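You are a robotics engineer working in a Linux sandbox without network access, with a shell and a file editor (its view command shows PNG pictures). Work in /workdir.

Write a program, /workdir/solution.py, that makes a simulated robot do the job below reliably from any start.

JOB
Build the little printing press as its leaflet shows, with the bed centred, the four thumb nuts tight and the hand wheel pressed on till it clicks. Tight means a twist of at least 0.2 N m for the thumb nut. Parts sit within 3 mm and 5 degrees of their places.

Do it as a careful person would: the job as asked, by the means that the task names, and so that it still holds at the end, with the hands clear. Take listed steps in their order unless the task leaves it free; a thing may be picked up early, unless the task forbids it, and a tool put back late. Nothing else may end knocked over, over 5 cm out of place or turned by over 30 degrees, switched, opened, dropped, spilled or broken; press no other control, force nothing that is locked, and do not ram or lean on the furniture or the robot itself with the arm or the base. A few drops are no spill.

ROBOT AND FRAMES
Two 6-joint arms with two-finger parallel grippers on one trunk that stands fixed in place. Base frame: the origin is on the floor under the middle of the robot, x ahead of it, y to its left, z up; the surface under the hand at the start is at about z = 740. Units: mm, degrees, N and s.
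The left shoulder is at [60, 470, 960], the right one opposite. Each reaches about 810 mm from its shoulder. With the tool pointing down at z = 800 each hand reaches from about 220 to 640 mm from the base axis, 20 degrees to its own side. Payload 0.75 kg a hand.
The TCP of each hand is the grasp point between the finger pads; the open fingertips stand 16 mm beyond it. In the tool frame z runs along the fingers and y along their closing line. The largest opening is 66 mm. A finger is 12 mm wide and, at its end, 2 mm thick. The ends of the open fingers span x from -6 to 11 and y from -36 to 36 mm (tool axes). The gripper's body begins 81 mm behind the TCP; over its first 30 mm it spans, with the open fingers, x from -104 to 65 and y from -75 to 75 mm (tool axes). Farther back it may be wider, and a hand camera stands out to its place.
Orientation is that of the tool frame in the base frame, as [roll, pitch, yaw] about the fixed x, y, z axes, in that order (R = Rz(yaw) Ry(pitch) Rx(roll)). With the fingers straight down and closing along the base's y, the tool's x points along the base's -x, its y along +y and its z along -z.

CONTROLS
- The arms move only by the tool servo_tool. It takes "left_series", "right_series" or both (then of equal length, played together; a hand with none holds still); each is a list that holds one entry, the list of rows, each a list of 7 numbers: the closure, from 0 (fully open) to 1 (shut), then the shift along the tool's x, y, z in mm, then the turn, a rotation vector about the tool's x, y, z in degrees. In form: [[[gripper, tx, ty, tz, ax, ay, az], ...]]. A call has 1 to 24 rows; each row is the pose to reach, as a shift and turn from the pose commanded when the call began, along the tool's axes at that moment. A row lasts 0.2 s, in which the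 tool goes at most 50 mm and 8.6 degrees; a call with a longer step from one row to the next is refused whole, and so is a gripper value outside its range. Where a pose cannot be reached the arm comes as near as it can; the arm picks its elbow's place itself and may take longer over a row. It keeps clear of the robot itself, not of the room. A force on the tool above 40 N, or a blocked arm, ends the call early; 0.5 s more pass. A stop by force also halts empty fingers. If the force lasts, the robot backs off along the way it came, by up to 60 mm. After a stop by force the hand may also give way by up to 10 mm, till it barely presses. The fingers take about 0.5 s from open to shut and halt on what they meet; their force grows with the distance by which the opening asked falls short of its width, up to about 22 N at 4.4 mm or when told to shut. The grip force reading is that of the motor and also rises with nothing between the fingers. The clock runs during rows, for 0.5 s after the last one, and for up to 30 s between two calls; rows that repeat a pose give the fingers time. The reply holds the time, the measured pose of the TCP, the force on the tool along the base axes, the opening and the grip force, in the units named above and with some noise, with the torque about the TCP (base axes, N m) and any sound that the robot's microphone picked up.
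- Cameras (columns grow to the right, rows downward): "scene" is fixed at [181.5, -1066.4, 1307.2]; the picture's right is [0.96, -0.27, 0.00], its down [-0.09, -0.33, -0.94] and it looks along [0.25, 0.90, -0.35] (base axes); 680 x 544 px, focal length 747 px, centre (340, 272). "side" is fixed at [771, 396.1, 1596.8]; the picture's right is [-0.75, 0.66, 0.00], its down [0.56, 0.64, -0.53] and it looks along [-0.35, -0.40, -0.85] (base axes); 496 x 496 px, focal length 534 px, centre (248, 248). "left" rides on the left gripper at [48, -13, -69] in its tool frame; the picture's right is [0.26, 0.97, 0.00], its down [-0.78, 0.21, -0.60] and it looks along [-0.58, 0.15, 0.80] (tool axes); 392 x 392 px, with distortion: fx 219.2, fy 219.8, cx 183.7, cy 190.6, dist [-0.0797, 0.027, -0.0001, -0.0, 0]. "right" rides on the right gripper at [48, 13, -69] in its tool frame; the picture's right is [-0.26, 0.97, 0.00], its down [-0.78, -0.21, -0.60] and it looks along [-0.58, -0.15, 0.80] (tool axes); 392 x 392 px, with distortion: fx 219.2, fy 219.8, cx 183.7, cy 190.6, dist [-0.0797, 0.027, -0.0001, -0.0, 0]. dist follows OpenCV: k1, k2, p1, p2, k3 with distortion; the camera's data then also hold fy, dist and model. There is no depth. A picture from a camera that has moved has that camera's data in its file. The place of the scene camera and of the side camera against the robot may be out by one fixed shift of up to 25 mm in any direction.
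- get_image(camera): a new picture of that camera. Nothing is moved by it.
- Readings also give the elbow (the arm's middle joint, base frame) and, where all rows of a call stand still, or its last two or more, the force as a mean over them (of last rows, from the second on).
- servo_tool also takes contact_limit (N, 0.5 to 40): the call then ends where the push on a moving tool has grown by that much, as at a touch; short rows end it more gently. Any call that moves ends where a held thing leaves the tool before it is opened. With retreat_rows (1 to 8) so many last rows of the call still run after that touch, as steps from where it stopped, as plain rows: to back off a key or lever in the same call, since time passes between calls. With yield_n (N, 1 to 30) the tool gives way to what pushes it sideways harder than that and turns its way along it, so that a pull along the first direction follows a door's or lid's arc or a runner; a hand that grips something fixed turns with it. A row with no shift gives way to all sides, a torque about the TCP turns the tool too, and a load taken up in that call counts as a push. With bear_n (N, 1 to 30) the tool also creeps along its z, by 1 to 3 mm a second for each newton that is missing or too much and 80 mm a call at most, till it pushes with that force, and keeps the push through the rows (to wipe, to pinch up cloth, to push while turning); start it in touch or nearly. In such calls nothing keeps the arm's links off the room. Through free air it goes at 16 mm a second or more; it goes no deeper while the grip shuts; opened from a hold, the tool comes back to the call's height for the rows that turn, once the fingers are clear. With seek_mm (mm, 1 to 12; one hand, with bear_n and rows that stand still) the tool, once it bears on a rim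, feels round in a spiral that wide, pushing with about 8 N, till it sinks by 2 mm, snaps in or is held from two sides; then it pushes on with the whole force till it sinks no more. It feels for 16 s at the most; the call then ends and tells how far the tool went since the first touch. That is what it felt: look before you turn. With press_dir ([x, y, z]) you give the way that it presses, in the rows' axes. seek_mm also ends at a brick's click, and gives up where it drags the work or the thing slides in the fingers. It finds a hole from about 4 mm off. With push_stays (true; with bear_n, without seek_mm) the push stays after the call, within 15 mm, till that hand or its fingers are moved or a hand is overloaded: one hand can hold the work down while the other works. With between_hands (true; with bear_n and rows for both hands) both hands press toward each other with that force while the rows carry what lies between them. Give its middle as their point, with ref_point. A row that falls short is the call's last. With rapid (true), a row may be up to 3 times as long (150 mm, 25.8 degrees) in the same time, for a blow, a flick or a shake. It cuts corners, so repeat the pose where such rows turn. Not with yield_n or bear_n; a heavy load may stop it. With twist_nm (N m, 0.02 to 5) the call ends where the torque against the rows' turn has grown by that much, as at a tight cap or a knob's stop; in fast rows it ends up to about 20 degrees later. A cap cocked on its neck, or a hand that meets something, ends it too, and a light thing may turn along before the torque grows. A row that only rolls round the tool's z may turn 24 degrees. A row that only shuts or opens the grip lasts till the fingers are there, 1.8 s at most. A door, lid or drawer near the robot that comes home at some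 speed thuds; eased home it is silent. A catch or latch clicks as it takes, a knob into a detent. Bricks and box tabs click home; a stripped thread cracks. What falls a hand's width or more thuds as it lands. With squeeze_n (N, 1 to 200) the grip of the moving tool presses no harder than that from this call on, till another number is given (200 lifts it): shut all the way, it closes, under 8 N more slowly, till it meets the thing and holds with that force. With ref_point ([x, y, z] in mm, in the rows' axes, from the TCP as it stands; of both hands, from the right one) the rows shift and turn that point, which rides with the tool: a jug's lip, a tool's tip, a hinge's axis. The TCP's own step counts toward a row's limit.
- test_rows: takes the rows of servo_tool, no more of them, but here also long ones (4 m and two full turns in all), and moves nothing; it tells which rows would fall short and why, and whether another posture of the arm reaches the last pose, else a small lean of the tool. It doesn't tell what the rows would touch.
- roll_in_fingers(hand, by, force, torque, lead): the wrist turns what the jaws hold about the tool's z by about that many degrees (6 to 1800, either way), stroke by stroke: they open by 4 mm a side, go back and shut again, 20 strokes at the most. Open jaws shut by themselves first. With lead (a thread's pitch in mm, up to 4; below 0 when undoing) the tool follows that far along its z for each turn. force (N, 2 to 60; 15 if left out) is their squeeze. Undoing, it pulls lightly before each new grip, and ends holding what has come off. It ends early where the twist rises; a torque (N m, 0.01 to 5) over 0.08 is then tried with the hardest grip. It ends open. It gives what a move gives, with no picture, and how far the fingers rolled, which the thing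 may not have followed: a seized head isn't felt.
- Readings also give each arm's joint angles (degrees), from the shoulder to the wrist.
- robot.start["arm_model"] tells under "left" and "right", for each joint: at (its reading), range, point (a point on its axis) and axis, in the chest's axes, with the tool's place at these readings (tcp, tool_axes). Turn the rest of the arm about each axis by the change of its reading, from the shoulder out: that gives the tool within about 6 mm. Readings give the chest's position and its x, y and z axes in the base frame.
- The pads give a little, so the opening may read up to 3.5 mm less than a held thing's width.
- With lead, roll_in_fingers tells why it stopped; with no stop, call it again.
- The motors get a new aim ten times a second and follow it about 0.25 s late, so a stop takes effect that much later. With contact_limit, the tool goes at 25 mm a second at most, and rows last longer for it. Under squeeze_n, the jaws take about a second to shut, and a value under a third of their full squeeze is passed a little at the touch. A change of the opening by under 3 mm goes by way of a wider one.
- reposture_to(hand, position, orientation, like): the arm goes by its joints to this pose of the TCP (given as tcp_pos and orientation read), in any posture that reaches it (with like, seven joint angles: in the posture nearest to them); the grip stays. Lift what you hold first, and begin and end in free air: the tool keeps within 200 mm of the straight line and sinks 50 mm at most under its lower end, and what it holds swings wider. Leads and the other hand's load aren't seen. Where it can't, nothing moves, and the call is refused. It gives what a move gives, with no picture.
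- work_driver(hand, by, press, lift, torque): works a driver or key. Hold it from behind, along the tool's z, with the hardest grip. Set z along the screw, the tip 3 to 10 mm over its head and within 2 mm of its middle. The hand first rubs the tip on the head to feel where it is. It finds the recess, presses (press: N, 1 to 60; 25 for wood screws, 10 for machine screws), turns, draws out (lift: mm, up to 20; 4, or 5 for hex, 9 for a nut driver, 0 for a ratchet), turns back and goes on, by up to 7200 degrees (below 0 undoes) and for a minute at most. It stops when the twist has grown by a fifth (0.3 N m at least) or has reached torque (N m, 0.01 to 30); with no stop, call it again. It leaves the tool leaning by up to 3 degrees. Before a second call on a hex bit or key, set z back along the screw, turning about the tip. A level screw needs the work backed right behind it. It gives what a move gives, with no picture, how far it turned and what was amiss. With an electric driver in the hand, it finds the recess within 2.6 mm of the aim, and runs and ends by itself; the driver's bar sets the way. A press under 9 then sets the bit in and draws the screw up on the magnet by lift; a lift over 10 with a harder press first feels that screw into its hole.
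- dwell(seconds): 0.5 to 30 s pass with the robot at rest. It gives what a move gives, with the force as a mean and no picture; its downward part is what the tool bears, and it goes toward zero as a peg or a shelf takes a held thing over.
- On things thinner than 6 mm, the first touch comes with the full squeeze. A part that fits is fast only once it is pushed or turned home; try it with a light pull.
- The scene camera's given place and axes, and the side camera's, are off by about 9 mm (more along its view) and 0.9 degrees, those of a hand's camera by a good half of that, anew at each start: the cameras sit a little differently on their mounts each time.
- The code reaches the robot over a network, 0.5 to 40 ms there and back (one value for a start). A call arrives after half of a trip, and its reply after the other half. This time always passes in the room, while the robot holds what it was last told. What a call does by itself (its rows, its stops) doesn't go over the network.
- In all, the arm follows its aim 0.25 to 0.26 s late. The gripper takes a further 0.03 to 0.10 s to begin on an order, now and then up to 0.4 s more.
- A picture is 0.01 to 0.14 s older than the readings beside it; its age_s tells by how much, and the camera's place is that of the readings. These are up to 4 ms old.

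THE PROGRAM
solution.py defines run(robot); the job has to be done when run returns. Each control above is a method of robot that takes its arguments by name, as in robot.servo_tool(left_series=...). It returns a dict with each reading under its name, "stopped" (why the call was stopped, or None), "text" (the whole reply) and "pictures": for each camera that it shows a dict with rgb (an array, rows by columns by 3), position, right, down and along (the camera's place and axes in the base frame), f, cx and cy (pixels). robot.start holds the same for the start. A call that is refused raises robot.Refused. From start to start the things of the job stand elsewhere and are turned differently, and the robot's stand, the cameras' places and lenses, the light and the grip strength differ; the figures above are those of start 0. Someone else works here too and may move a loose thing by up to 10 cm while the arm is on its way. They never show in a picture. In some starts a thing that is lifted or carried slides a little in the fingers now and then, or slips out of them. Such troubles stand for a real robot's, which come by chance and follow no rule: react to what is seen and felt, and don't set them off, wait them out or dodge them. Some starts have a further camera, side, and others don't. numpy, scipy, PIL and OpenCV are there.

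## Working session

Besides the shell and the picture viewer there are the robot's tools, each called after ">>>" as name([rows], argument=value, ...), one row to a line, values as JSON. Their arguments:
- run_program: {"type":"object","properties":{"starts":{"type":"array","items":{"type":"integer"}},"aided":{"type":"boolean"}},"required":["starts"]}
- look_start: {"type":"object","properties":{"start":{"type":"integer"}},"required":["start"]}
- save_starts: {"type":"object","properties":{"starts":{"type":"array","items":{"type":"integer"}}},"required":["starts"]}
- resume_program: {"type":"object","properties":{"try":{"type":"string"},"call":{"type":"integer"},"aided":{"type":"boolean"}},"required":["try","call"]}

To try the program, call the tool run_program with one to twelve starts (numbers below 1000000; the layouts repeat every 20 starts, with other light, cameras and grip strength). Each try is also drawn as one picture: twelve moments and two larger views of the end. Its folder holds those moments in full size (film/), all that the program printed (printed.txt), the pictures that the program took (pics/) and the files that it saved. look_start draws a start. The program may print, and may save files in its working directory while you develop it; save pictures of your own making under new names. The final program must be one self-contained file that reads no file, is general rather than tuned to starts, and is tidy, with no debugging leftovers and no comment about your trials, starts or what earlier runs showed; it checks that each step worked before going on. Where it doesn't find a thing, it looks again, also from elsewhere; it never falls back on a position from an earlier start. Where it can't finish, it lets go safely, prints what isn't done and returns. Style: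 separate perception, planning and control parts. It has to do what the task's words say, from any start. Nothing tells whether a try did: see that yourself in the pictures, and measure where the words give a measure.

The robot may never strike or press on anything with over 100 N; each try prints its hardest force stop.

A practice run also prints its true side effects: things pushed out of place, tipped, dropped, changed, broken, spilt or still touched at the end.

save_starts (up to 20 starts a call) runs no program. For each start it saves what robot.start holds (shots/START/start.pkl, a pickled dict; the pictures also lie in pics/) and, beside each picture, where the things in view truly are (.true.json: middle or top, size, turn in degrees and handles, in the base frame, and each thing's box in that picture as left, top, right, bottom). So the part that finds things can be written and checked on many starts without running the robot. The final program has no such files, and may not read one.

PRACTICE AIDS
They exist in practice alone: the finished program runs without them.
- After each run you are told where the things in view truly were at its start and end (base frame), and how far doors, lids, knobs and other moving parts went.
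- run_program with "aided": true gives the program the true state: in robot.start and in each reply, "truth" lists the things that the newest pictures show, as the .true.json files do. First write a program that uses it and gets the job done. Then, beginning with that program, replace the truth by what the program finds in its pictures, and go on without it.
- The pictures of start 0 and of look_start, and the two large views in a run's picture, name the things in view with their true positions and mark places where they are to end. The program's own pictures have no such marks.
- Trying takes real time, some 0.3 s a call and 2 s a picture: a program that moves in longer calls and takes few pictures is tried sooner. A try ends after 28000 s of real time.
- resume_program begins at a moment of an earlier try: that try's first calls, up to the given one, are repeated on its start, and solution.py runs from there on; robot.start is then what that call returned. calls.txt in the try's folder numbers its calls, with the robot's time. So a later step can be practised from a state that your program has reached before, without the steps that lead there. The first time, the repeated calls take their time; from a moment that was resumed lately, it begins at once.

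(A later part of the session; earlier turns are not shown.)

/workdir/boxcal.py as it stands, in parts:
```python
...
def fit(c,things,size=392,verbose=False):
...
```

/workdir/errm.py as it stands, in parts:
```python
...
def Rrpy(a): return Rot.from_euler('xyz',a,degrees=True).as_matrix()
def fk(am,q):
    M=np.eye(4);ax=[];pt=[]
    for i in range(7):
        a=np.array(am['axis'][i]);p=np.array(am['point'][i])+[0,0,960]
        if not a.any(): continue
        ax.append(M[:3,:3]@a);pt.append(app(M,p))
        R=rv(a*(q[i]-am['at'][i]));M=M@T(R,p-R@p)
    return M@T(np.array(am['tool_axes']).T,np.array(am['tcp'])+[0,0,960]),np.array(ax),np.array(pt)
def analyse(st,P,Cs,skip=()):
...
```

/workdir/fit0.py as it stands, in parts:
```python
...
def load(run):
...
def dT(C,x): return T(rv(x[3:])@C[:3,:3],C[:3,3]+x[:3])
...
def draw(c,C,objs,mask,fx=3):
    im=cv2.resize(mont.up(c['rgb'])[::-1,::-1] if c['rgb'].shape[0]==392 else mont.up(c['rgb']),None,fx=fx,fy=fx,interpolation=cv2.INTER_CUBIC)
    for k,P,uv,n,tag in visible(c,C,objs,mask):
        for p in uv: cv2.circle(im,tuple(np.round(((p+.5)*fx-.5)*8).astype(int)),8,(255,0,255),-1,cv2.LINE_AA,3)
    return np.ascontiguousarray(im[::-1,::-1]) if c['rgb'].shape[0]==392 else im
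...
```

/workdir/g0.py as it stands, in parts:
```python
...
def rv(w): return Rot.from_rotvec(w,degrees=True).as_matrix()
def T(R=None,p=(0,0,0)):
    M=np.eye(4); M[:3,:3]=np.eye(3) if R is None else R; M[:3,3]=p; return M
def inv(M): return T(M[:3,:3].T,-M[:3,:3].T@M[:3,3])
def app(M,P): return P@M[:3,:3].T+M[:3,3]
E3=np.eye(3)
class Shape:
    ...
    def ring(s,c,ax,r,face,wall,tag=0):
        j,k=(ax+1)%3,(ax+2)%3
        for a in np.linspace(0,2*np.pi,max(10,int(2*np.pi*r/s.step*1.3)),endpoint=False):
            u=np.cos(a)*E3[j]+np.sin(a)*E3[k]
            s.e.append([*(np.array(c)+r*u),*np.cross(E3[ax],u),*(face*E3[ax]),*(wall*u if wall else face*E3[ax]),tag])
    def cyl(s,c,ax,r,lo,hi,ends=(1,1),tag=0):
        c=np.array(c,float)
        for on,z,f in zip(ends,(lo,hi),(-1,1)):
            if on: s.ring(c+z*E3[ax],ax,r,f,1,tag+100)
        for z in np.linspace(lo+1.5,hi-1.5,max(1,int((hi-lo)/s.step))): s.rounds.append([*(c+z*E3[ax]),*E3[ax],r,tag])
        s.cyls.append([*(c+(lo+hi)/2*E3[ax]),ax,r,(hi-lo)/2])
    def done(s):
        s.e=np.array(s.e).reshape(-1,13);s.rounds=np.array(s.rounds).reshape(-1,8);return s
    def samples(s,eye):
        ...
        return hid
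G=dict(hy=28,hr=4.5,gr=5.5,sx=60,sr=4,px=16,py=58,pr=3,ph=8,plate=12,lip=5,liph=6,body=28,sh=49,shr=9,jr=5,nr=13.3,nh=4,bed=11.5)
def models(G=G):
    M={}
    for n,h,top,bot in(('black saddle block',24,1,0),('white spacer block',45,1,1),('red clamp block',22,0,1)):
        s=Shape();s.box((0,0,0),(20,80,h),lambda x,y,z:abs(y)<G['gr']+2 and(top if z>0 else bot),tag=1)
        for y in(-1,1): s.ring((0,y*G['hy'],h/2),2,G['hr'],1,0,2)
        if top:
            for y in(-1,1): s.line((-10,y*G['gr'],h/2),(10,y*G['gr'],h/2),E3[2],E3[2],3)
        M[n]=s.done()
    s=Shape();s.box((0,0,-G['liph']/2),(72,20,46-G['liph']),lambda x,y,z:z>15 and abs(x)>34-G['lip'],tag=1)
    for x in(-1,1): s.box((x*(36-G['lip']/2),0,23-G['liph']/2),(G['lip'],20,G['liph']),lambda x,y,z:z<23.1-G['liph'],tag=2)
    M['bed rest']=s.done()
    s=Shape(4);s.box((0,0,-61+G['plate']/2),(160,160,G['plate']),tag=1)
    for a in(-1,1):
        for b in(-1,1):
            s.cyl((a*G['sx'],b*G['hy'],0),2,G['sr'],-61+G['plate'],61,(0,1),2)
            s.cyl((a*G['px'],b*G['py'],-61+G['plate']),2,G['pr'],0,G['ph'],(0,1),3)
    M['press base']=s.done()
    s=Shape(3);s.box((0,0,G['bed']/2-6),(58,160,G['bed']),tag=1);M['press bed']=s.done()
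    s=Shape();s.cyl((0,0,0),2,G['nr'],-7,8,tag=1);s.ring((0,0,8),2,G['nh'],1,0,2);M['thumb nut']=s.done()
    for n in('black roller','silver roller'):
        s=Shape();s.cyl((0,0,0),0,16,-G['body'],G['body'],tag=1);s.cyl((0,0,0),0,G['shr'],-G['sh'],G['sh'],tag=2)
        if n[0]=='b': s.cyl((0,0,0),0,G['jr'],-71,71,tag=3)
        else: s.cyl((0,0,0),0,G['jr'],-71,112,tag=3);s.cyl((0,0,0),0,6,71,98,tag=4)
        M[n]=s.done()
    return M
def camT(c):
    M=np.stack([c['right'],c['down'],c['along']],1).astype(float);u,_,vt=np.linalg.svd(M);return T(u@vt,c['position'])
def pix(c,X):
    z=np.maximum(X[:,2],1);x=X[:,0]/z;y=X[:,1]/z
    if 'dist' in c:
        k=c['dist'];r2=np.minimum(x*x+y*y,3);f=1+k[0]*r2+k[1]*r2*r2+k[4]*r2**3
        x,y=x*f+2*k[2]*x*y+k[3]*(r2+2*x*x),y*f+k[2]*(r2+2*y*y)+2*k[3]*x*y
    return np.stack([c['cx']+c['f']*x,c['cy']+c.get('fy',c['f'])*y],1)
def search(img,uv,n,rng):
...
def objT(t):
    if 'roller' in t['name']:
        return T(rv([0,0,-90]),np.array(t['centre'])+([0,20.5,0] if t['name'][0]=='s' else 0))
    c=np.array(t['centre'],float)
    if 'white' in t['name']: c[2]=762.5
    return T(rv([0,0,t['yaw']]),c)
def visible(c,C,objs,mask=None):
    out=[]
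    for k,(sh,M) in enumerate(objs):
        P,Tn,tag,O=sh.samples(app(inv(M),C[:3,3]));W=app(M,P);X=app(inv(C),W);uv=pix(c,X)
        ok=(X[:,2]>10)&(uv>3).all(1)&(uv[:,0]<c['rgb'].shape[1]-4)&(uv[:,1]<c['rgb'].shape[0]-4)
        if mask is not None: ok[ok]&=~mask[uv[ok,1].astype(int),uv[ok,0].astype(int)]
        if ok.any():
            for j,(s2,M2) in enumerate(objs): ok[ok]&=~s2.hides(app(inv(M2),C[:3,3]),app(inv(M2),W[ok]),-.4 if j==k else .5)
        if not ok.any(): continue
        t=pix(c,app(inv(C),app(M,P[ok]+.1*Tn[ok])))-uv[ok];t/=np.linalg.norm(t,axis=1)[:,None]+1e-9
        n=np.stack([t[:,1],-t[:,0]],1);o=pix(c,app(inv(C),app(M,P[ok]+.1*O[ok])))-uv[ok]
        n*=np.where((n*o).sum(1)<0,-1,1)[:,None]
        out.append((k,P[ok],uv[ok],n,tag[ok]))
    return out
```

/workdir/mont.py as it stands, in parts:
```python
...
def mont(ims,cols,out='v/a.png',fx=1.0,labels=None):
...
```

View /workdir/v/a.png

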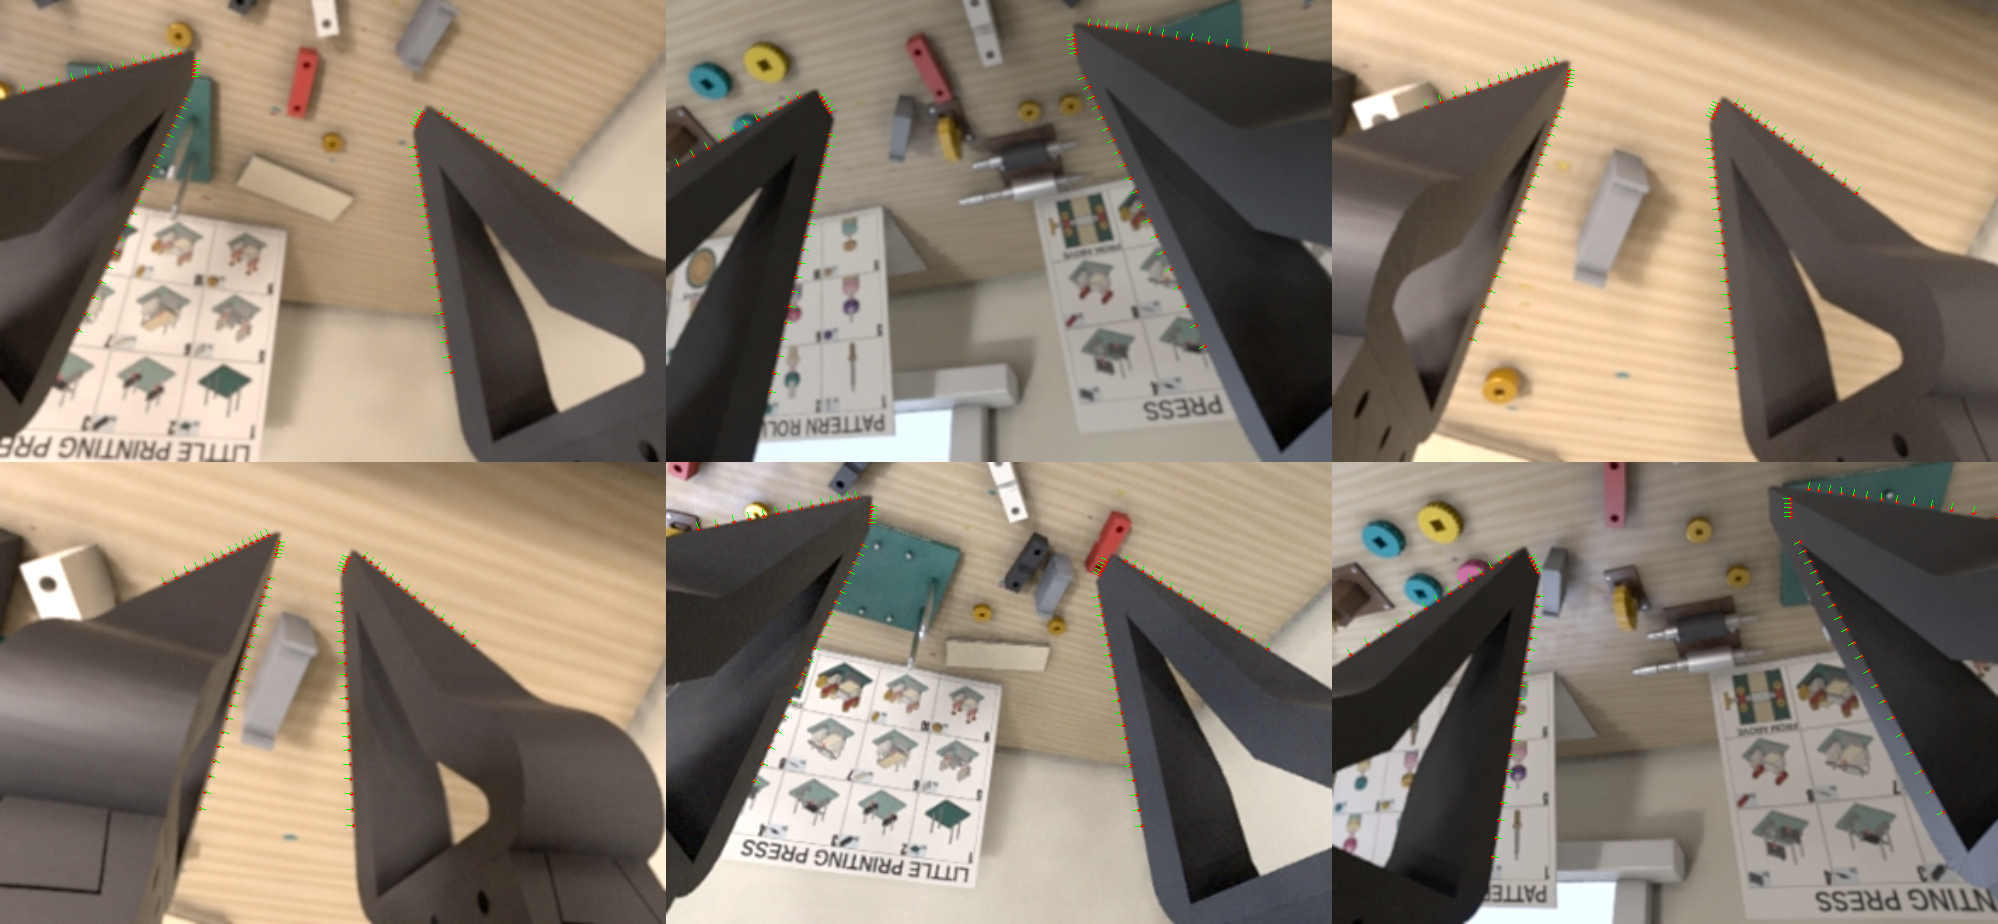

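```bash
cd /workdir
python3 - <<'E'
s=open('/workdir/g0.py').read()
s=s.replace("G=dict(hy=28,hr=4.5,gr=5.5,sx=60,sr=4,px=16,py=58,pr=3,ph=8,plate=12,lip=5,liph=6,body=28,sh=49,shr=9,jr=5,nr=13.3,nh=4,bed=11.5)",
"G=dict(hy=28.01,hr=4.5,gr=5.5,sx=60,sr=4,st=61,px=18,py=58,pr=3,ph=10,plate=10,lip=5,liph=6,body=28,sh=47,shr=9,jr=5,nr=13.3,nh=4,nt=7.5,bed=11.5,rr=16,jl=71,c0=71,c1=98,cr=6,tr=4,tl=112,wr=28,wt=6,hubr=11,hub=14,whr=4,bw=20,bl=80,bedw=58)")
s=s.replace("-61+G['plate'],61,","-61+G['plate'],G['st'],").replace("G['nr'],-7,8,tag=1);s.ring((0,0,8)","G['nr'],-7,G['nt'],tag=1);s.ring((0,0,G['nt'])").replace("0,16,-G['body']","0,G['rr'],-G['body']")
s=s.replace("G['jr'],-71,71,","G['jr'],-G['jl'],G['jl'],").replace("s.cyl((0,0,0),0,G['jr'],-71,112,tag=3);s.cyl((0,0,0),0,6,71,98,tag=4)","s.cyl((0,0,0),0,G['jr'],-G['jl'],G['c0'],(1,0),tag=3);s.cyl((0,0,0),0,G['cr'],G['c0'],G['c1'],tag=4);s.cyl((0,0,0),0,G['tr'],G['c1'],G['tl'],(0,1),tag=5)")
s=s.replace("(20,80,h)","(G['bw'],G['bl'],h)").replace("(58,160,","(G['bedw'],160,")
s=s.replace("    return M\ndef camT","    s=Shape();s.cyl((0,0,0),0,G['wr'],-G['wt'],G['wt'],tag=1);s.cyl((0,0,0),0,G['hubr'],-G['hub'],0,(1,0),tag=2);s.ring((-G['hub'],0,0),0,G['whr'],-1,0,3);M['wheel']=s.done()\n    return M\ndef camT")
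s=s.replace("            for j,(s2,M2) in enumerate(objs): ok","            for j,(s2,M2) in enumerate(objs):\n              if ok.any() and np.linalg.norm(np.cross(M2[:3,3]-C[:3,3],(M[:3,3]-C[:3,3])/np.linalg.norm(M[:3,3]-C[:3,3])))<230: ok")
open('/workdir/g0.py','w').write(s)
E
cat > bundle.py <<'E'
from fit0 import *
import g0,errm
from scipy.spatial import cKDTree
np.set_printoptions(suppress=True,linewidth=200)
L,st,P,masks=load('runs/003_start0');Cs,th=pickle.load(open('runs/003_start0/fit.pkl','rb'))
names=[t['name'] for t in th]+['wheel'];Ms=[objT(t) for t in th]+[T(rv([0,0,-90]),[540,-229,772])];M0=[m.copy() for m in Ms]
G={k:v+.013 for k,v in g0.G.items()};keys=list(G);G0=dict(G)
imgs=[cv2.GaussianBlur(e['pic']['rgb'].astype(np.float32),(0,0),.7) for e in P]
for i in (14,17): Cs[i]=dT(camT(P[i]['pic']),np.array([3,13,-2,-.4,-.3,-2.2]) if i==14 else np.array([-6,10,-2,-.5,0,-2.1]))
nc,no,ng=len(P),len(Ms),len(keys);N=6*nc+6*no+ng
for it,rng in enumerate((6,6,5,4,4,3,3,2,2,2)):
    M=models(G);Mp=[models({**G,k:G[k]+1e-4}) for k in keys];objs=[(M[n],m) for n,m in zip(names,Ms)]
    H=np.zeros((N,N));b=np.zeros(N);al=[]
    for i,e in enumerate(P):
        c=e['pic'];C=Cs[i]
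        for k,Pm,uv,n,tag in visible(c,C,objs,masks[e['cam']]):
            d,g=search(imgs[i],uv,n,rng if k==no-1 or it>1 else 4);w=np.clip((g-.03)/.15,0,1)/(1+(d/(rng/5))**2);al+=list(d[g>.1])
            W=app(Ms[k],Pm);Ci=inv(C);J3=np.stack([((pix(c,app(Ci,W+1e-3*a))-uv)*n).sum(1)/1e-3 for a in E3],1)
            w=w/np.maximum(1,.4*len(w)/np.ptp(uv,axis=0).sum()*1.5)
            Jc=-np.hstack([J3,np.cross(W-C[:3,3],J3)*np.pi/180]);Jo=np.hstack([J3,np.cross(W-Ms[k][:3,3],J3)*np.pi/180])
            eye=app(inv(Ms[k]),C[:3,3]);A=M[names[k]].samples(eye)[0];ix=cKDTree(A).query(Pm)[1];Jg=np.zeros((len(w),ng))
            for j,m in enumerate(Mp):
                B=m[names[k]].samples(eye)[0]
                if B.shape==A.shape: Jg[:,j]=(((B-A)[ix]/1e-4)@Ms[k][:3,:3].T*J3).sum(1)
            J=np.hstack([Jc,Jo,Jg]);ix=np.r_[6*i:6*i+6,6*nc+6*k:6*nc+6*k+6,N-ng:N];H[np.ix_(ix,ix)]+=J.T@(J*w[:,None]);b[ix]+=J.T@(w*d)
    pr=np.r_[np.tile([.05]*3+[.5]*3,nc),np.tile([5,5,1e4,1e5,1e5,5],no),np.full(ng,.05)];off=np.zeros(N)
    for k in range(no):
        off[6*nc+6*k:6*nc+6*k+6]=np.r_[Ms[k][:3,3]-M0[k][:3,3],Rot.from_matrix(Ms[k][:3,:3]@M0[k][:3,:3].T).as_rotvec(degrees=True)]
        if 'roller' in names[k]: pr[6*nc+6*k+2]=1
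    pr[6*nc+6*no-6:6*nc+6*no-3]=.01
    x=np.linalg.solve(H+np.diag(pr),b-pr*off)
    Cs=[dT(C,x[6*i:6*i+6]) for i,C in enumerate(Cs)];Ms=[dT(m,x[6*nc+6*k:6*nc+6*k+6]) for k,m in enumerate(Ms)];G={k:G[k]+x[N-ng+j] for j,k in enumerate(keys)}
print(np.median(np.abs(al)),{k:round(float(v),2) for k,v in G.items()})
print([(n[:8],(m[:3,3]-m0[:3,3]).round(1).tolist()) for n,m,m0 in zip(names,Ms,M0)])
errm.analyse(st,P,Cs)
M=models(G);objs=[(M[n],m) for n,m in zip(names,Ms)]
pickle.dump((Cs,names,Ms,G),open('runs/003_start0/bundle.pkl','wb'))
mont.mont([draw(P[i]['pic'],Cs[i],objs,masks[P[i]['cam']],3)[a:a+700,b:b+800] for i,a,b in ((13,400,300),(12,350,300),(17,470,300),(21,400,250))],2)
E
time python3 bundle.py
```

```text
0.30711840838193893 {'hy': 28.04, 'hr': 4.36, 'gr': 5.59, 'sx': 60.23, 'sr': 3.88, 'st': 59.5, 'px': 19.73, 'py': 58.0, 'pr': 0.71, 'ph': 7.4, 'plate': 12.99, 'lip': 4.02, 'liph': 6.3, 'body': 29.7, 'sh': 46.21, 'shr': 9.06, 'jr': 3.86, 'nr': 13.03, 'nh': 3.76, 'nt': 7.06, 'bed': 10.47, 'rr': 15.85, 'jl': 70.17, 'c0': 73.39, 'c1': 97.74, 'cr': 3.68, 'tr': 1.19, 'tl': 110.97, 'wr': 28.74, 'wt': 5.84, 'hubr': 9.98, 'hub': 12.32, 'whr': 1.72, 'bw': 19.71, 'bl': 79.73, 'bedw': 57.95}
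[('press ba', [0.7, -0.1, 0.0]), ('black sa', [-0.4, 0.3, -0.0]), ('white sp', [-0.4, 0.6, 0.0]), ('red clam', [-0.6, 0.0, -0.0]), ('bed rest', [-0.7, 1.2, 0.0]), ('black sa', [-0.5, -0.5, -0.0]), ('white sp', [0.3, -0.0, 0.0]), ('red clam', [-0.0, -0.4, -0.0]), ('bed rest', [-0.0, -0.5, -0.0]), ('black ro', [0.5, -0.6, -1.0]), ('silver r', [0.7, -0.1, -0.5]), ('press be', [0.3, -0.0, -0.0]), ('thumb nu', [0.3, 0.7, 0.0]), ('thumb nu', [0.1, 0.8, 0.0]), ('thumb nu', [-0.0, -0.8, -0.0]), ('thumb nu', [-0.1, -0.4, 0.0]), ('wheel', [1.1, 0.4, 0.1])]
right fk-vs-read [0.72 0.55 0.82]
  joint+mount [ 0.38  0.38 -0.29 -0.72 -0.38  4.14 -1.37  6.99  1.04 -0.21  0.04 -1.37] 
     mad [0.83 0.68 0.68 0.13 0.08 0.07]
  joint+mount+sag [ 0.39  0.34  0.25 -0.73 -0.37  4.46 -1.2   6.67  0.35 -0.22  0.04 -1.69  0.02 -0.16 -0.07 -0.74] 
     mad [0.66 0.57 0.62 0.15 0.11 0.07]
  world+mount [ 0.34  2.3  -1.8  -0.45 -0.59  0.12 -2.44  9.74  1.22 -0.31 -0.02  2.33] 
     mad [0.5  0.85 0.68 0.27 0.13 0.18]
  joint+mount+sag+world [ 0.14  0.78 -0.24 -0.7  -0.33  3.78 -1.69  6.49  2.16 -0.25  0.02 -1.2   0.   -0.17 -0.36 -0.64 -3.68  0.79  1.92 -0.14  0.13  0.06] 
     mad [0.44 0.5  0.57 0.11 0.11 0.07]
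left fk-vs-read [0.52 0.77 0.78]
  joint+mount [ -0.59   0.36  -0.51   0.63   2.32  -9.98   5.25 -10.29  -4.91  -0.14   0.14 -10.89] 
     mad [0.5  1.35 0.63 0.1  0.1  0.07]
  joint+mount+sag [-0.58  0.51 -0.27  0.61  2.33 -8.54  5.75 -8.95 -5.15 -0.14  0.15 -9.46 -0.01 -0.09 -2.73 -0.08] 
     mad [0.44 1.52 0.47 0.1  0.11 0.06]
  world+mount [-0.21  5.67  0.52  0.93  2.35  0.14  9.99 -3.2  -3.27 -0.21 -0.19 -1.51] 
     mad [0.8  1.17 1.34 0.46 0.19 0.29]
  joint+mount+sag+world [-0.14  0.4   0.43  0.77  1.77 -0.29 10.3  -3.36 -2.15 -0.05  0.06 -1.34 -0.02 -0.02 -2.27  0.31  7.63  1.98  5.89  0.09 -0.19  0.28] 
     mad [0.38 0.21 0.47 0.06 0.07 0.04]/workdir/bundle.py:19: RuntimeWarning: divide by zero encountered in scalar divide
  w=w/np.maximum(1,.4*len(w)/np.ptp(uv,axis=0).sum()*1.5)

real	2m25.476s
user	2m12.430s
sys	0m0.817s
```

View /workdir/v/a.png

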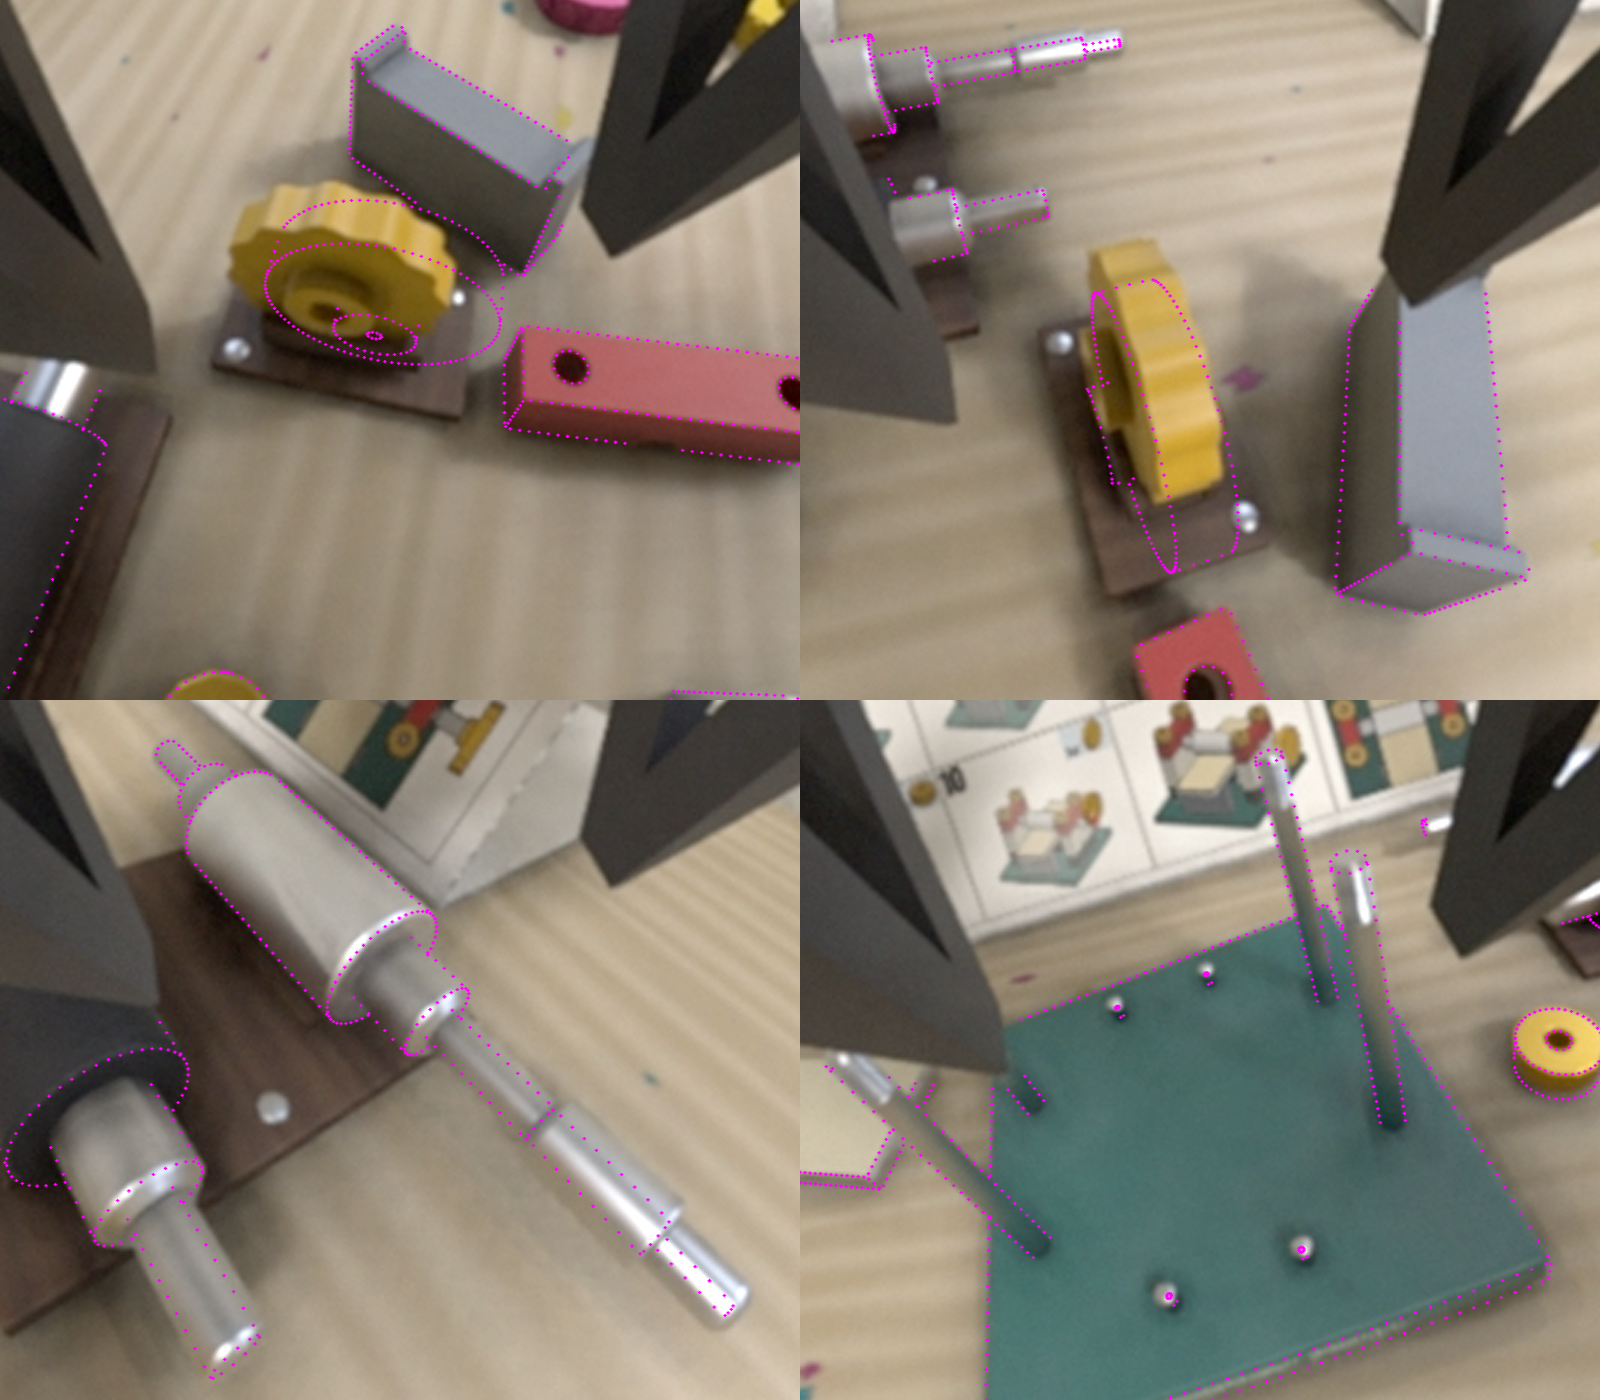

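```bash
cd /workdir
cat > lag.py <<'E'
from errm import *
np.set_printoptions(suppress=True,linewidth=200)
def ik(am,Tt,q):
    q=np.array(q,float)
    for _ in range(8):
        F,ax,pt=fk(am,q);e=np.r_[Tt[:3,3]-F[:3,3],Rot.from_matrix(Tt[:3,:3]@F[:3,:3].T).as_rotvec()]
        q[[0,1,3,4,5,6]]+=np.degrees(np.linalg.solve(np.vstack([np.cross(ax,F[:3,3]-pt).T,ax.T]),e))
    return q
for run in ['003_start0','004_start1','004_start2','004_start3']:
  L=pickle.load(open(f'runs/{run}/log.pkl','rb'));st=L[0]['r']
  for h in('left','right'):
    am=st['arm_model'][h];prev=T(Rrpy(st[h+'_orientation']),st[h+'_tcp_pos']);rows=[]
    for e in L:
        if e['kind']!='go' or e['h']!=h: continue
        r=e['r'];qm=ik(am,T(Rrpy(r[h+'_orientation']),r[h+'_tcp_pos']),r[h+'_joint angles']);Tc=T(e['R'],e['p']);qc=ik(am,Tc,qm)
        Tb=T(e['R']@rv(.15*Rot.from_matrix(e['R'].T@prev[:3,:3]).as_rotvec(degrees=True)),e['p']+.15*(prev[:3,3]-e['p']));d=qc-ik(am,Tb,qc);prev=Tc
        F,ax,pt=fk(am,qm);tau=np.vstack([np.cross(ax,F[:3,3]-pt).T/1000,ax.T]).T@np.r_[r[h+'_force'],r[h+'_moment']]
        rows.append(np.r_[(qc-qm)[[0,1,3,4,5,6]],d[[0,1,3,4,5,6]],tau])
    A=np.array(rows)
    if run[:3]=='003':
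      for j in range(6):
        k=np.abs(A[:,6+j])>.25;p=A[k&(A[:,6+j]>0),j];m=A[k&(A[:,6+j]<0),j];c=np.polyfit(A[:,12+j],A[:,j],1)
        print(h,j,'+',p.mean().round(2),p.std().round(2),len(p),'-',m.mean().round(2),m.std().round(2),len(m),'lag vs tau',c.round(2),(np.polyval(c,A[:,12+j])-A[:,j]).std().round(2))
    else: print(run,h,A[:2,:6].round(2).tolist(),np.sign(A[:2,6:12]).tolist())
E
python3 lag.py
cat > wheel.py <<'E'
from fit0 import *
L,st,P,masks=load('runs/003_start0');Cs,names,Ms,G=pickle.load(open('runs/003_start0/bundle.pkl','rb'))
idx=[4,9,10,11,12,13]
def yel(rgb):
    f=cv2.GaussianBlur(rgb.astype(np.float32),(0,0),.7);return ((f[...,1]-f[...,2])/(f[...,1]+f[...,2]+5))
def sil(v,i):
    x,y,z,r,t,amp,ph,hr,hl=v;a=np.linspace(0,2*np.pi,120,endpoint=False);rr=r+amp*np.cos(12*a+ph);im=np.zeros((392*2,392*2),np.uint8)
    for R,y0,y1 in((rr,-t,t),(hr+0*a,t,t+hl)):
        A,B=[np.round((pix(P[i]['pic'],app(inv(Cs[i]),np.stack([x+R*np.cos(a),y+yy+0*a,z+R*np.sin(a)],1)))*2+.5)*16).astype(np.int32) for yy in(y0,y1)]
        cv2.fillPoly(im,[A],255,8,4);cv2.fillPoly(im,[B],255,8,4)
        for k in range(120): cv2.fillConvexPoly(im,np.array([A[k-1],A[k],B[k],B[k-1]]),255,8,4)
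    return cv2.resize(im,(392,392),interpolation=cv2.INTER_AREA)/255
Y={i:np.clip((yel(P[i]['pic']['rgb'])-.33)/.2,-.5,.5)*~masks['right'] for i in idx}
from scipy.optimize import minimize
f=lambda v:-sum((sil(v,i)*Y[i]).sum() for i in idx)
best=min((minimize(f,[550,-230,776,28,6,1,ph,11,8],method='Powell',options=dict(xtol=.02,maxiter=3),bounds=[(540,560),(-238,-222),(768,784),(25,31),(4,8),(0,2),(ph-1.7,ph+1.7),(8,13),(4,12)]) for ph in(0,3.14)),key=lambda r:r.fun)
print(best.x.round(2),best.fun)
ims=[]
for i in idx[2:]:
    im=cv2.resize(np.ascontiguousarray(mont.up(P[i]['pic']['rgb'])[::-1,::-1]),None,fx=4,fy=4,interpolation=cv2.INTER_CUBIC);s=cv2.resize(sil(best.x,i),None,fx=4,fy=4)>.5
    cv2.drawContours(im,cv2.findContours(s.astype(np.uint8),0,1)[0],-1,(255,0,255),1);y,x=np.argwhere(s).mean(0).astype(int);ims.append(im[y-230:y+230,x-230:x+230])
mont.mont(ims,4)
E
time python3 wheel.py
```

```text
left 0 + 0.08 0.12 11 - -0.05 0.17 8 lag vs tau [-0.06  0.01] 0.16
left 1 + 0.04 0.31 9 - -1.14 0.58 9 lag vs tau [-0.06 -0.54] 0.73
left 2 + 0.52 0.3 8 - -0.15 0.34 9 lag vs tau [-0.08  0.2 ] 0.34
left 3 + -0.01 0.24 2 - -0.4 0.16 3 lag vs tau [-0.41 -0.22] 0.24
left 4 + 0.05 0.25 11 - -0.33 0.33 9 lag vs tau [ 0.01 -0.14] 0.33
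left 5 + 0.52 0.29 9 - -0.15 0.17 12 lag vs tau [-1.86  0.09] 0.39
right 0 + 0.01 0.08 10 - -0.15 0.19 13 lag vs tau [-0.08 -0.06] 0.16
right 1 + -0.03 0.52 15 - -1.17 0.59 6 lag vs tau [-0.   -0.48] 0.74
right 2 + 0.43 0.41 9 - 0.08 0.51 13 lag vs tau [-0.07  0.36] 0.58
right 3 + -0.25 0.1 4 - -0.4 0.24 4 lag vs tau [-0.13 -0.29] 0.19
right 4 + -0.17 0.3 11 - -0.39 0.45 11 lag vs tau [-0.02 -0.26] 0.4
right 5 + 0.3 0.21 11 - -0.13 0.22 14 lag vs tau [-1.49  0.06] 0.3
004_start1 left [[0.24, -0.08, 1.07, 0.04, -0.17, 0.37], [-0.16, -0.12, 0.6, -0.14, -0.18, 0.57]] [[-1.0, 1.0, 1.0, -1.0, -1.0, -1.0], [-1.0, 1.0, 1.0, 1.0, -1.0, 1.0]]
004_start1 right [[0.01, -0.24, 0.4, -0.7, -0.07, 0.13], [0.39, 0.39, -0.28, -0.08, -0.29, 0.84]] [[-1.0, 1.0, 1.0, -1.0, -1.0, -1.0], [1.0, 1.0, -1.0, 1.0, -1.0, 1.0]]
004_start2 left [[-0.15, 0.34, 0.36, 0.1, 0.32, -0.24], [-0.26, 0.26, 0.59, 0.14, -0.09, 0.21]] [[-1.0, 1.0, 1.0, 1.0, -1.0, -1.0], [-1.0, 1.0, 1.0, 1.0, -1.0, 1.0]]
004_start2 right [[-0.28, 0.72, 0.32, -0.66, -0.45, -0.02], [0.23, 0.43, -0.24, -0.38, -0.45, 0.59]] [[-1.0, 1.0, 1.0, -1.0, -1.0, -1.0], [1.0, 1.0, -1.0, 1.0, -1.0, 1.0]]
004_start3 left [[0.0, 0.94, -0.16, -0.32, 0.23, 0.06], [-0.08, 0.55, 0.31, -0.29, -0.25, 0.63]] [[-1.0, 1.0, 1.0, -1.0, -1.0, -1.0], [-1.0, 1.0, 1.0, 1.0, -1.0, 1.0]]
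004_start3 right [[-0.24, -0.21, 0.35, -0.65, -0.36, -0.1], [0.43, 1.0, -0.78, -0.18, -0.02, 0.99]] [[-1.0, -1.0, 1.0, -1.0, -1.0, -1.0], [1.0, 1.0, -1.0, 1.0, -1.0, 1.0]]
[ 552.18 -229.85  773.29   26.71    5.41    0.94    1.55    9.48    6.24] -6294.553000437745
real	0m17.244s
user	0m13.860s
sys	0m2.277s
```

View /workdir/v/a.png

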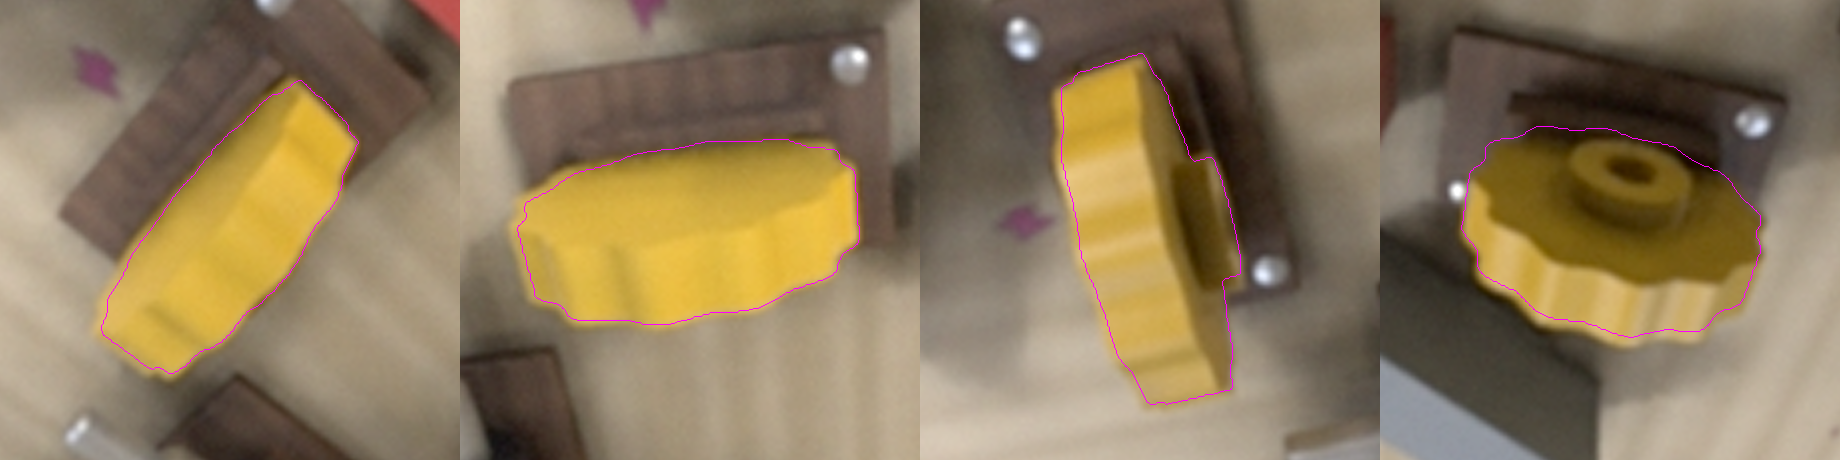

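```bash
cd /workdir; python3 - <<'E'
from errm import *
src=open('lag.py').read().split('for run')[0];exec(src)
L=pickle.load(open('runs/004_start0/log.pkl','rb'));st=L[0]['r'];h='left';am=st['arm_model'][h]
G=[e for e in L if e['kind']=='go' and e['h']==h][-55:];q0=None
for e in G:
    r=e['r'];qm=ik(am,T(Rrpy(r[h+'_orientation']),r[h+'_tcp_pos']),r[h+'_joint angles']);qc=ik(am,T(e['R'],e['p']),qm)
    if q0 is None:q0=qc
    F,ax,pt=fk(am,qm);tau=np.vstack([np.cross(ax,F[:3,3]-pt).T/1000,ax.T]).T@np.r_[r[h+'_force'],r[h+'_moment']]
    print(' | '.join('%5.2f %5.2f %4.1f'%(qc[j]-q0[j],qm[j]-q0[j],tau[k]) for k,j in((0,0),(1,1),(2,3),(4,5),(5,6))))
E
```

```text
 0.00 -0.15 -0.5 |  0.00 -0.13  1.4 |  0.00  0.07  4.3 |  0.00  0.15  2.6 |  0.00 -0.43 -0.0
-0.10 -0.06  0.0 |  0.11 -0.11  0.5 | -0.19  0.01  2.9 |  0.08  0.21  2.1 | -0.10 -0.10 -0.0
-0.19 -0.06  0.2 |  0.22 -0.03  1.2 | -0.37 -0.04  4.6 |  0.16  0.17  3.0 | -0.19 -0.10  0.0
-0.29 -0.04 -0.1 |  0.33  0.05  1.3 | -0.56 -0.28  4.4 |  0.23  0.21  2.7 | -0.29 -0.08  0.0
-0.39 -0.13  0.2 |  0.44  0.09  1.4 | -0.75 -0.44  4.7 |  0.31  0.32  2.8 | -0.39 -0.16  0.1
-0.48 -0.17  0.4 |  0.55  0.28  2.0 | -0.94 -0.70  5.1 |  0.39  0.39  2.9 | -0.48 -0.21  0.1
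-0.58 -0.29  0.1 |  0.66  0.28  1.2 | -1.13 -0.76  4.5 |  0.47  0.45  2.8 | -0.58 -0.33  0.1
-0.68 -0.44 -0.2 |  0.77  0.36  1.3 | -1.32 -0.94  4.4 |  0.55  0.55  2.6 | -0.68 -0.47  0.0
-0.58 -0.43  0.3 |  0.66  0.39  1.5 | -1.13 -0.95  4.6 |  0.47  0.53  2.8 | -0.58 -0.46  0.1
-0.48 -0.44 -0.2 |  0.55  0.40  0.5 | -0.94 -0.97  2.2 |  0.39  0.54  1.5 | -0.48 -0.47  0.1
-0.39 -0.43  0.2 |  0.44  0.42 -0.5 | -0.75 -1.00  0.4 |  0.31  0.55  0.7 | -0.39 -0.47 -0.0
-0.29 -0.40 -0.4 |  0.33  0.43 -1.0 | -0.56 -1.01 -0.4 |  0.23  0.56  0.3 | -0.29 -0.43 -0.0
-0.19 -0.26 -0.2 |  0.22  0.40 -1.8 | -0.37 -0.99 -2.4 |  0.16  0.56 -0.9 | -0.19 -0.29 -0.0
-0.10 -0.23  0.2 |  0.11  0.46 -1.6 | -0.19 -0.83 -3.0 |  0.08  0.48 -1.4 | -0.10 -0.27  0.0
 0.00 -0.06 -0.7 |  0.00  0.47 -1.5 | -0.00 -0.78 -3.2 |  0.00  0.51 -1.6 |  0.00 -0.09  0.0
 0.10 -0.01  0.0 | -0.11  0.49 -1.2 |  0.19 -0.36 -3.2 | -0.08  0.15 -1.7 |  0.10 -0.12 -0.0
 0.20  0.10 -0.1 | -0.22  0.49 -0.7 |  0.37 -0.03 -3.8 | -0.15  0.10 -2.4 |  0.20 -0.02 -0.0
 0.10  0.12  0.1 | -0.11  0.41 -0.2 |  0.19  0.10 -1.7 | -0.08 -0.09 -1.1 |  0.10  0.01 -0.0
-0.00  0.12 -0.0 |  0.00  0.41  0.2 |  0.00  0.10 -1.0 | -0.00 -0.09 -0.8 | -0.00  0.01 -0.0
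-0.06  0.12  0.3 | -0.16  0.41  0.5 |  0.28  0.10 -0.6 | -0.12 -0.09 -0.6 | -0.06  0.01 -0.0
-0.13  0.10  0.3 | -0.33  0.39 -0.4 |  0.56  0.10 -2.6 | -0.23 -0.08 -1.7 | -0.13 -0.01  0.0
-0.19  0.01 -0.1 | -0.49  0.37 -0.6 |  0.84  0.33 -4.3 | -0.35 -0.06 -2.9 | -0.19 -0.10  0.0
-0.26 -0.06  0.1 | -0.65  0.38 -0.1 |  1.12  0.65 -4.3 | -0.46 -0.12 -3.0 | -0.26 -0.18  0.0
-0.32 -0.19 -0.1 | -0.82  0.37 -0.1 |  1.39  1.00 -4.6 | -0.58 -0.31 -3.4 | -0.32 -0.23 -0.0
-0.39 -0.19 -0.1 | -0.98  0.24 -0.2 |  1.67  1.14 -4.9 | -0.69 -0.38 -3.6 | -0.39 -0.19  0.0
-0.45 -0.33  0.2 | -1.14  0.04 -0.1 |  1.94  1.60 -4.7 | -0.80 -0.59 -3.4 | -0.46 -0.36  0.0
-0.39 -0.34  0.4 | -0.98  0.02  0.7 |  1.67  1.62 -2.6 | -0.69 -0.58 -2.3 | -0.39 -0.37 -0.0
-0.32 -0.34 -0.0 | -0.82  0.01  2.1 |  1.39  1.61  1.1 | -0.58 -0.57 -0.2 | -0.32 -0.37 -0.0
-0.26 -0.33  0.1 | -0.65  0.03  2.9 |  1.12  1.40  2.7 | -0.46 -0.51  0.5 | -0.26 -0.35 -0.0
-0.19 -0.33  0.0 | -0.49  0.04  2.1 |  0.84  1.34  1.7 | -0.35 -0.46  0.2 | -0.19 -0.35 -0.0
-0.13 -0.24 -0.2 | -0.33  0.04  2.1 |  0.56  1.18  2.9 | -0.23 -0.44  1.0 | -0.13 -0.35 -0.0
-0.06 -0.25  0.0 | -0.16 -0.03  2.1 |  0.28  0.79  3.4 | -0.12 -0.29  1.4 | -0.06 -0.39 -0.0
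-0.00 -0.23 -0.1 | -0.00  0.01  1.7 |  0.00  0.56  3.7 | -0.00 -0.24  1.9 | -0.00 -0.36 -0.0
 0.06 -0.06 -0.2 |  0.17 -0.01  1.7 | -0.28  0.30  4.0 |  0.12 -0.18  2.1 |  0.06 -0.20 -0.0
 0.13  0.06 -0.2 |  0.33  0.01  1.7 | -0.57  0.10  4.2 |  0.24 -0.05  2.3 |  0.13 -0.05 -0.0
 0.06  0.07 -0.4 |  0.17  0.03  0.7 | -0.28  0.07  1.7 |  0.12 -0.04  0.9 |  0.06 -0.05 -0.0
-0.00  0.07  0.3 |  0.00  0.02  0.1 | -0.00  0.06  1.3 |  0.00 -0.03  0.9 | -0.00 -0.05 -0.0
 0.00  0.07  0.0 | -0.06  0.04  1.2 | -0.10  0.03  2.1 |  0.16 -0.01  0.9 |  0.00 -0.04 -0.1
 0.00  0.05  0.0 | -0.12 -0.02  1.8 | -0.19 -0.03  3.4 |  0.31  0.24  1.6 |  0.00 -0.07  0.0
 0.00  0.04  0.3 | -0.18  0.00  1.5 | -0.29 -0.08  2.0 |  0.47  0.41  0.7 |  0.00 -0.09 -0.0
 0.00  0.03  0.2 | -0.24 -0.02  1.6 | -0.39 -0.06  2.7 |  0.63  0.42  1.1 |  0.00 -0.10 -0.0
 0.00  0.03 -0.3 | -0.30  0.02  1.7 | -0.49 -0.13  2.8 |  0.79  0.59  1.1 |  0.00 -0.11 -0.0
 0.00  0.05 -0.7 | -0.35 -0.00  1.9 | -0.59 -0.13  2.0 |  0.94  0.69  0.4 |  0.00 -0.08  0.0
 0.00  0.02 -0.2 | -0.41 -0.00  2.0 | -0.69 -0.47  3.5 |  1.10  1.03  1.6 |  0.00 -0.11  0.0
 0.00  0.03 -0.2 | -0.35  0.01  0.3 | -0.59 -0.51 -0.1 |  0.94  1.06 -0.1 |  0.00 -0.10 -0.0
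 0.00  0.04 -0.0 | -0.30  0.01 -0.3 | -0.49 -0.53 -0.9 |  0.79  0.94 -0.3 |  0.00 -0.08  0.0
 0.00  0.04  0.1 | -0.24  0.02 -0.2 | -0.39 -0.53 -0.2 |  0.63  0.85  0.2 |  0.00 -0.10 -0.0
 0.00  0.03 -0.1 | -0.18  0.00 -1.2 | -0.29 -0.52 -1.8 |  0.47  0.63 -0.6 |  0.00 -0.12 -0.0
 0.00  0.03  0.1 | -0.12  0.01 -0.7 | -0.19 -0.51 -1.3 |  0.31  0.62 -0.5 |  0.00 -0.12 -0.1
 0.00  0.04 -0.1 | -0.06  0.03 -1.7 | -0.10 -0.54 -2.2 |  0.16  0.48 -0.7 |  0.00 -0.09 -0.0
 0.00  0.06 -0.0 |  0.00 -0.00 -1.9 | -0.00 -0.33 -2.5 |  0.00  0.17 -0.9 |  0.00 -0.07 -0.0
-0.00  0.05  0.2 |  0.06 -0.01 -1.2 |  0.10 -0.30 -0.2 | -0.16  0.14  0.6 | -0.00 -0.07 -0.0
-0.00  0.05  0.1 |  0.12  0.03 -1.6 |  0.19 -0.29 -2.1 | -0.31  0.01 -0.7 | -0.00 -0.10 -0.0
-0.00  0.03  0.0 |  0.06 -0.01 -1.6 |  0.10 -0.10 -2.3 | -0.16 -0.14 -0.8 | -0.00 -0.11  0.0
 0.00  0.02 -0.2 | -0.00 -0.02 -0.4 |  0.00 -0.06 -0.3 |  0.00 -0.16 -0.2 |  0.00 -0.12 -0.0
```

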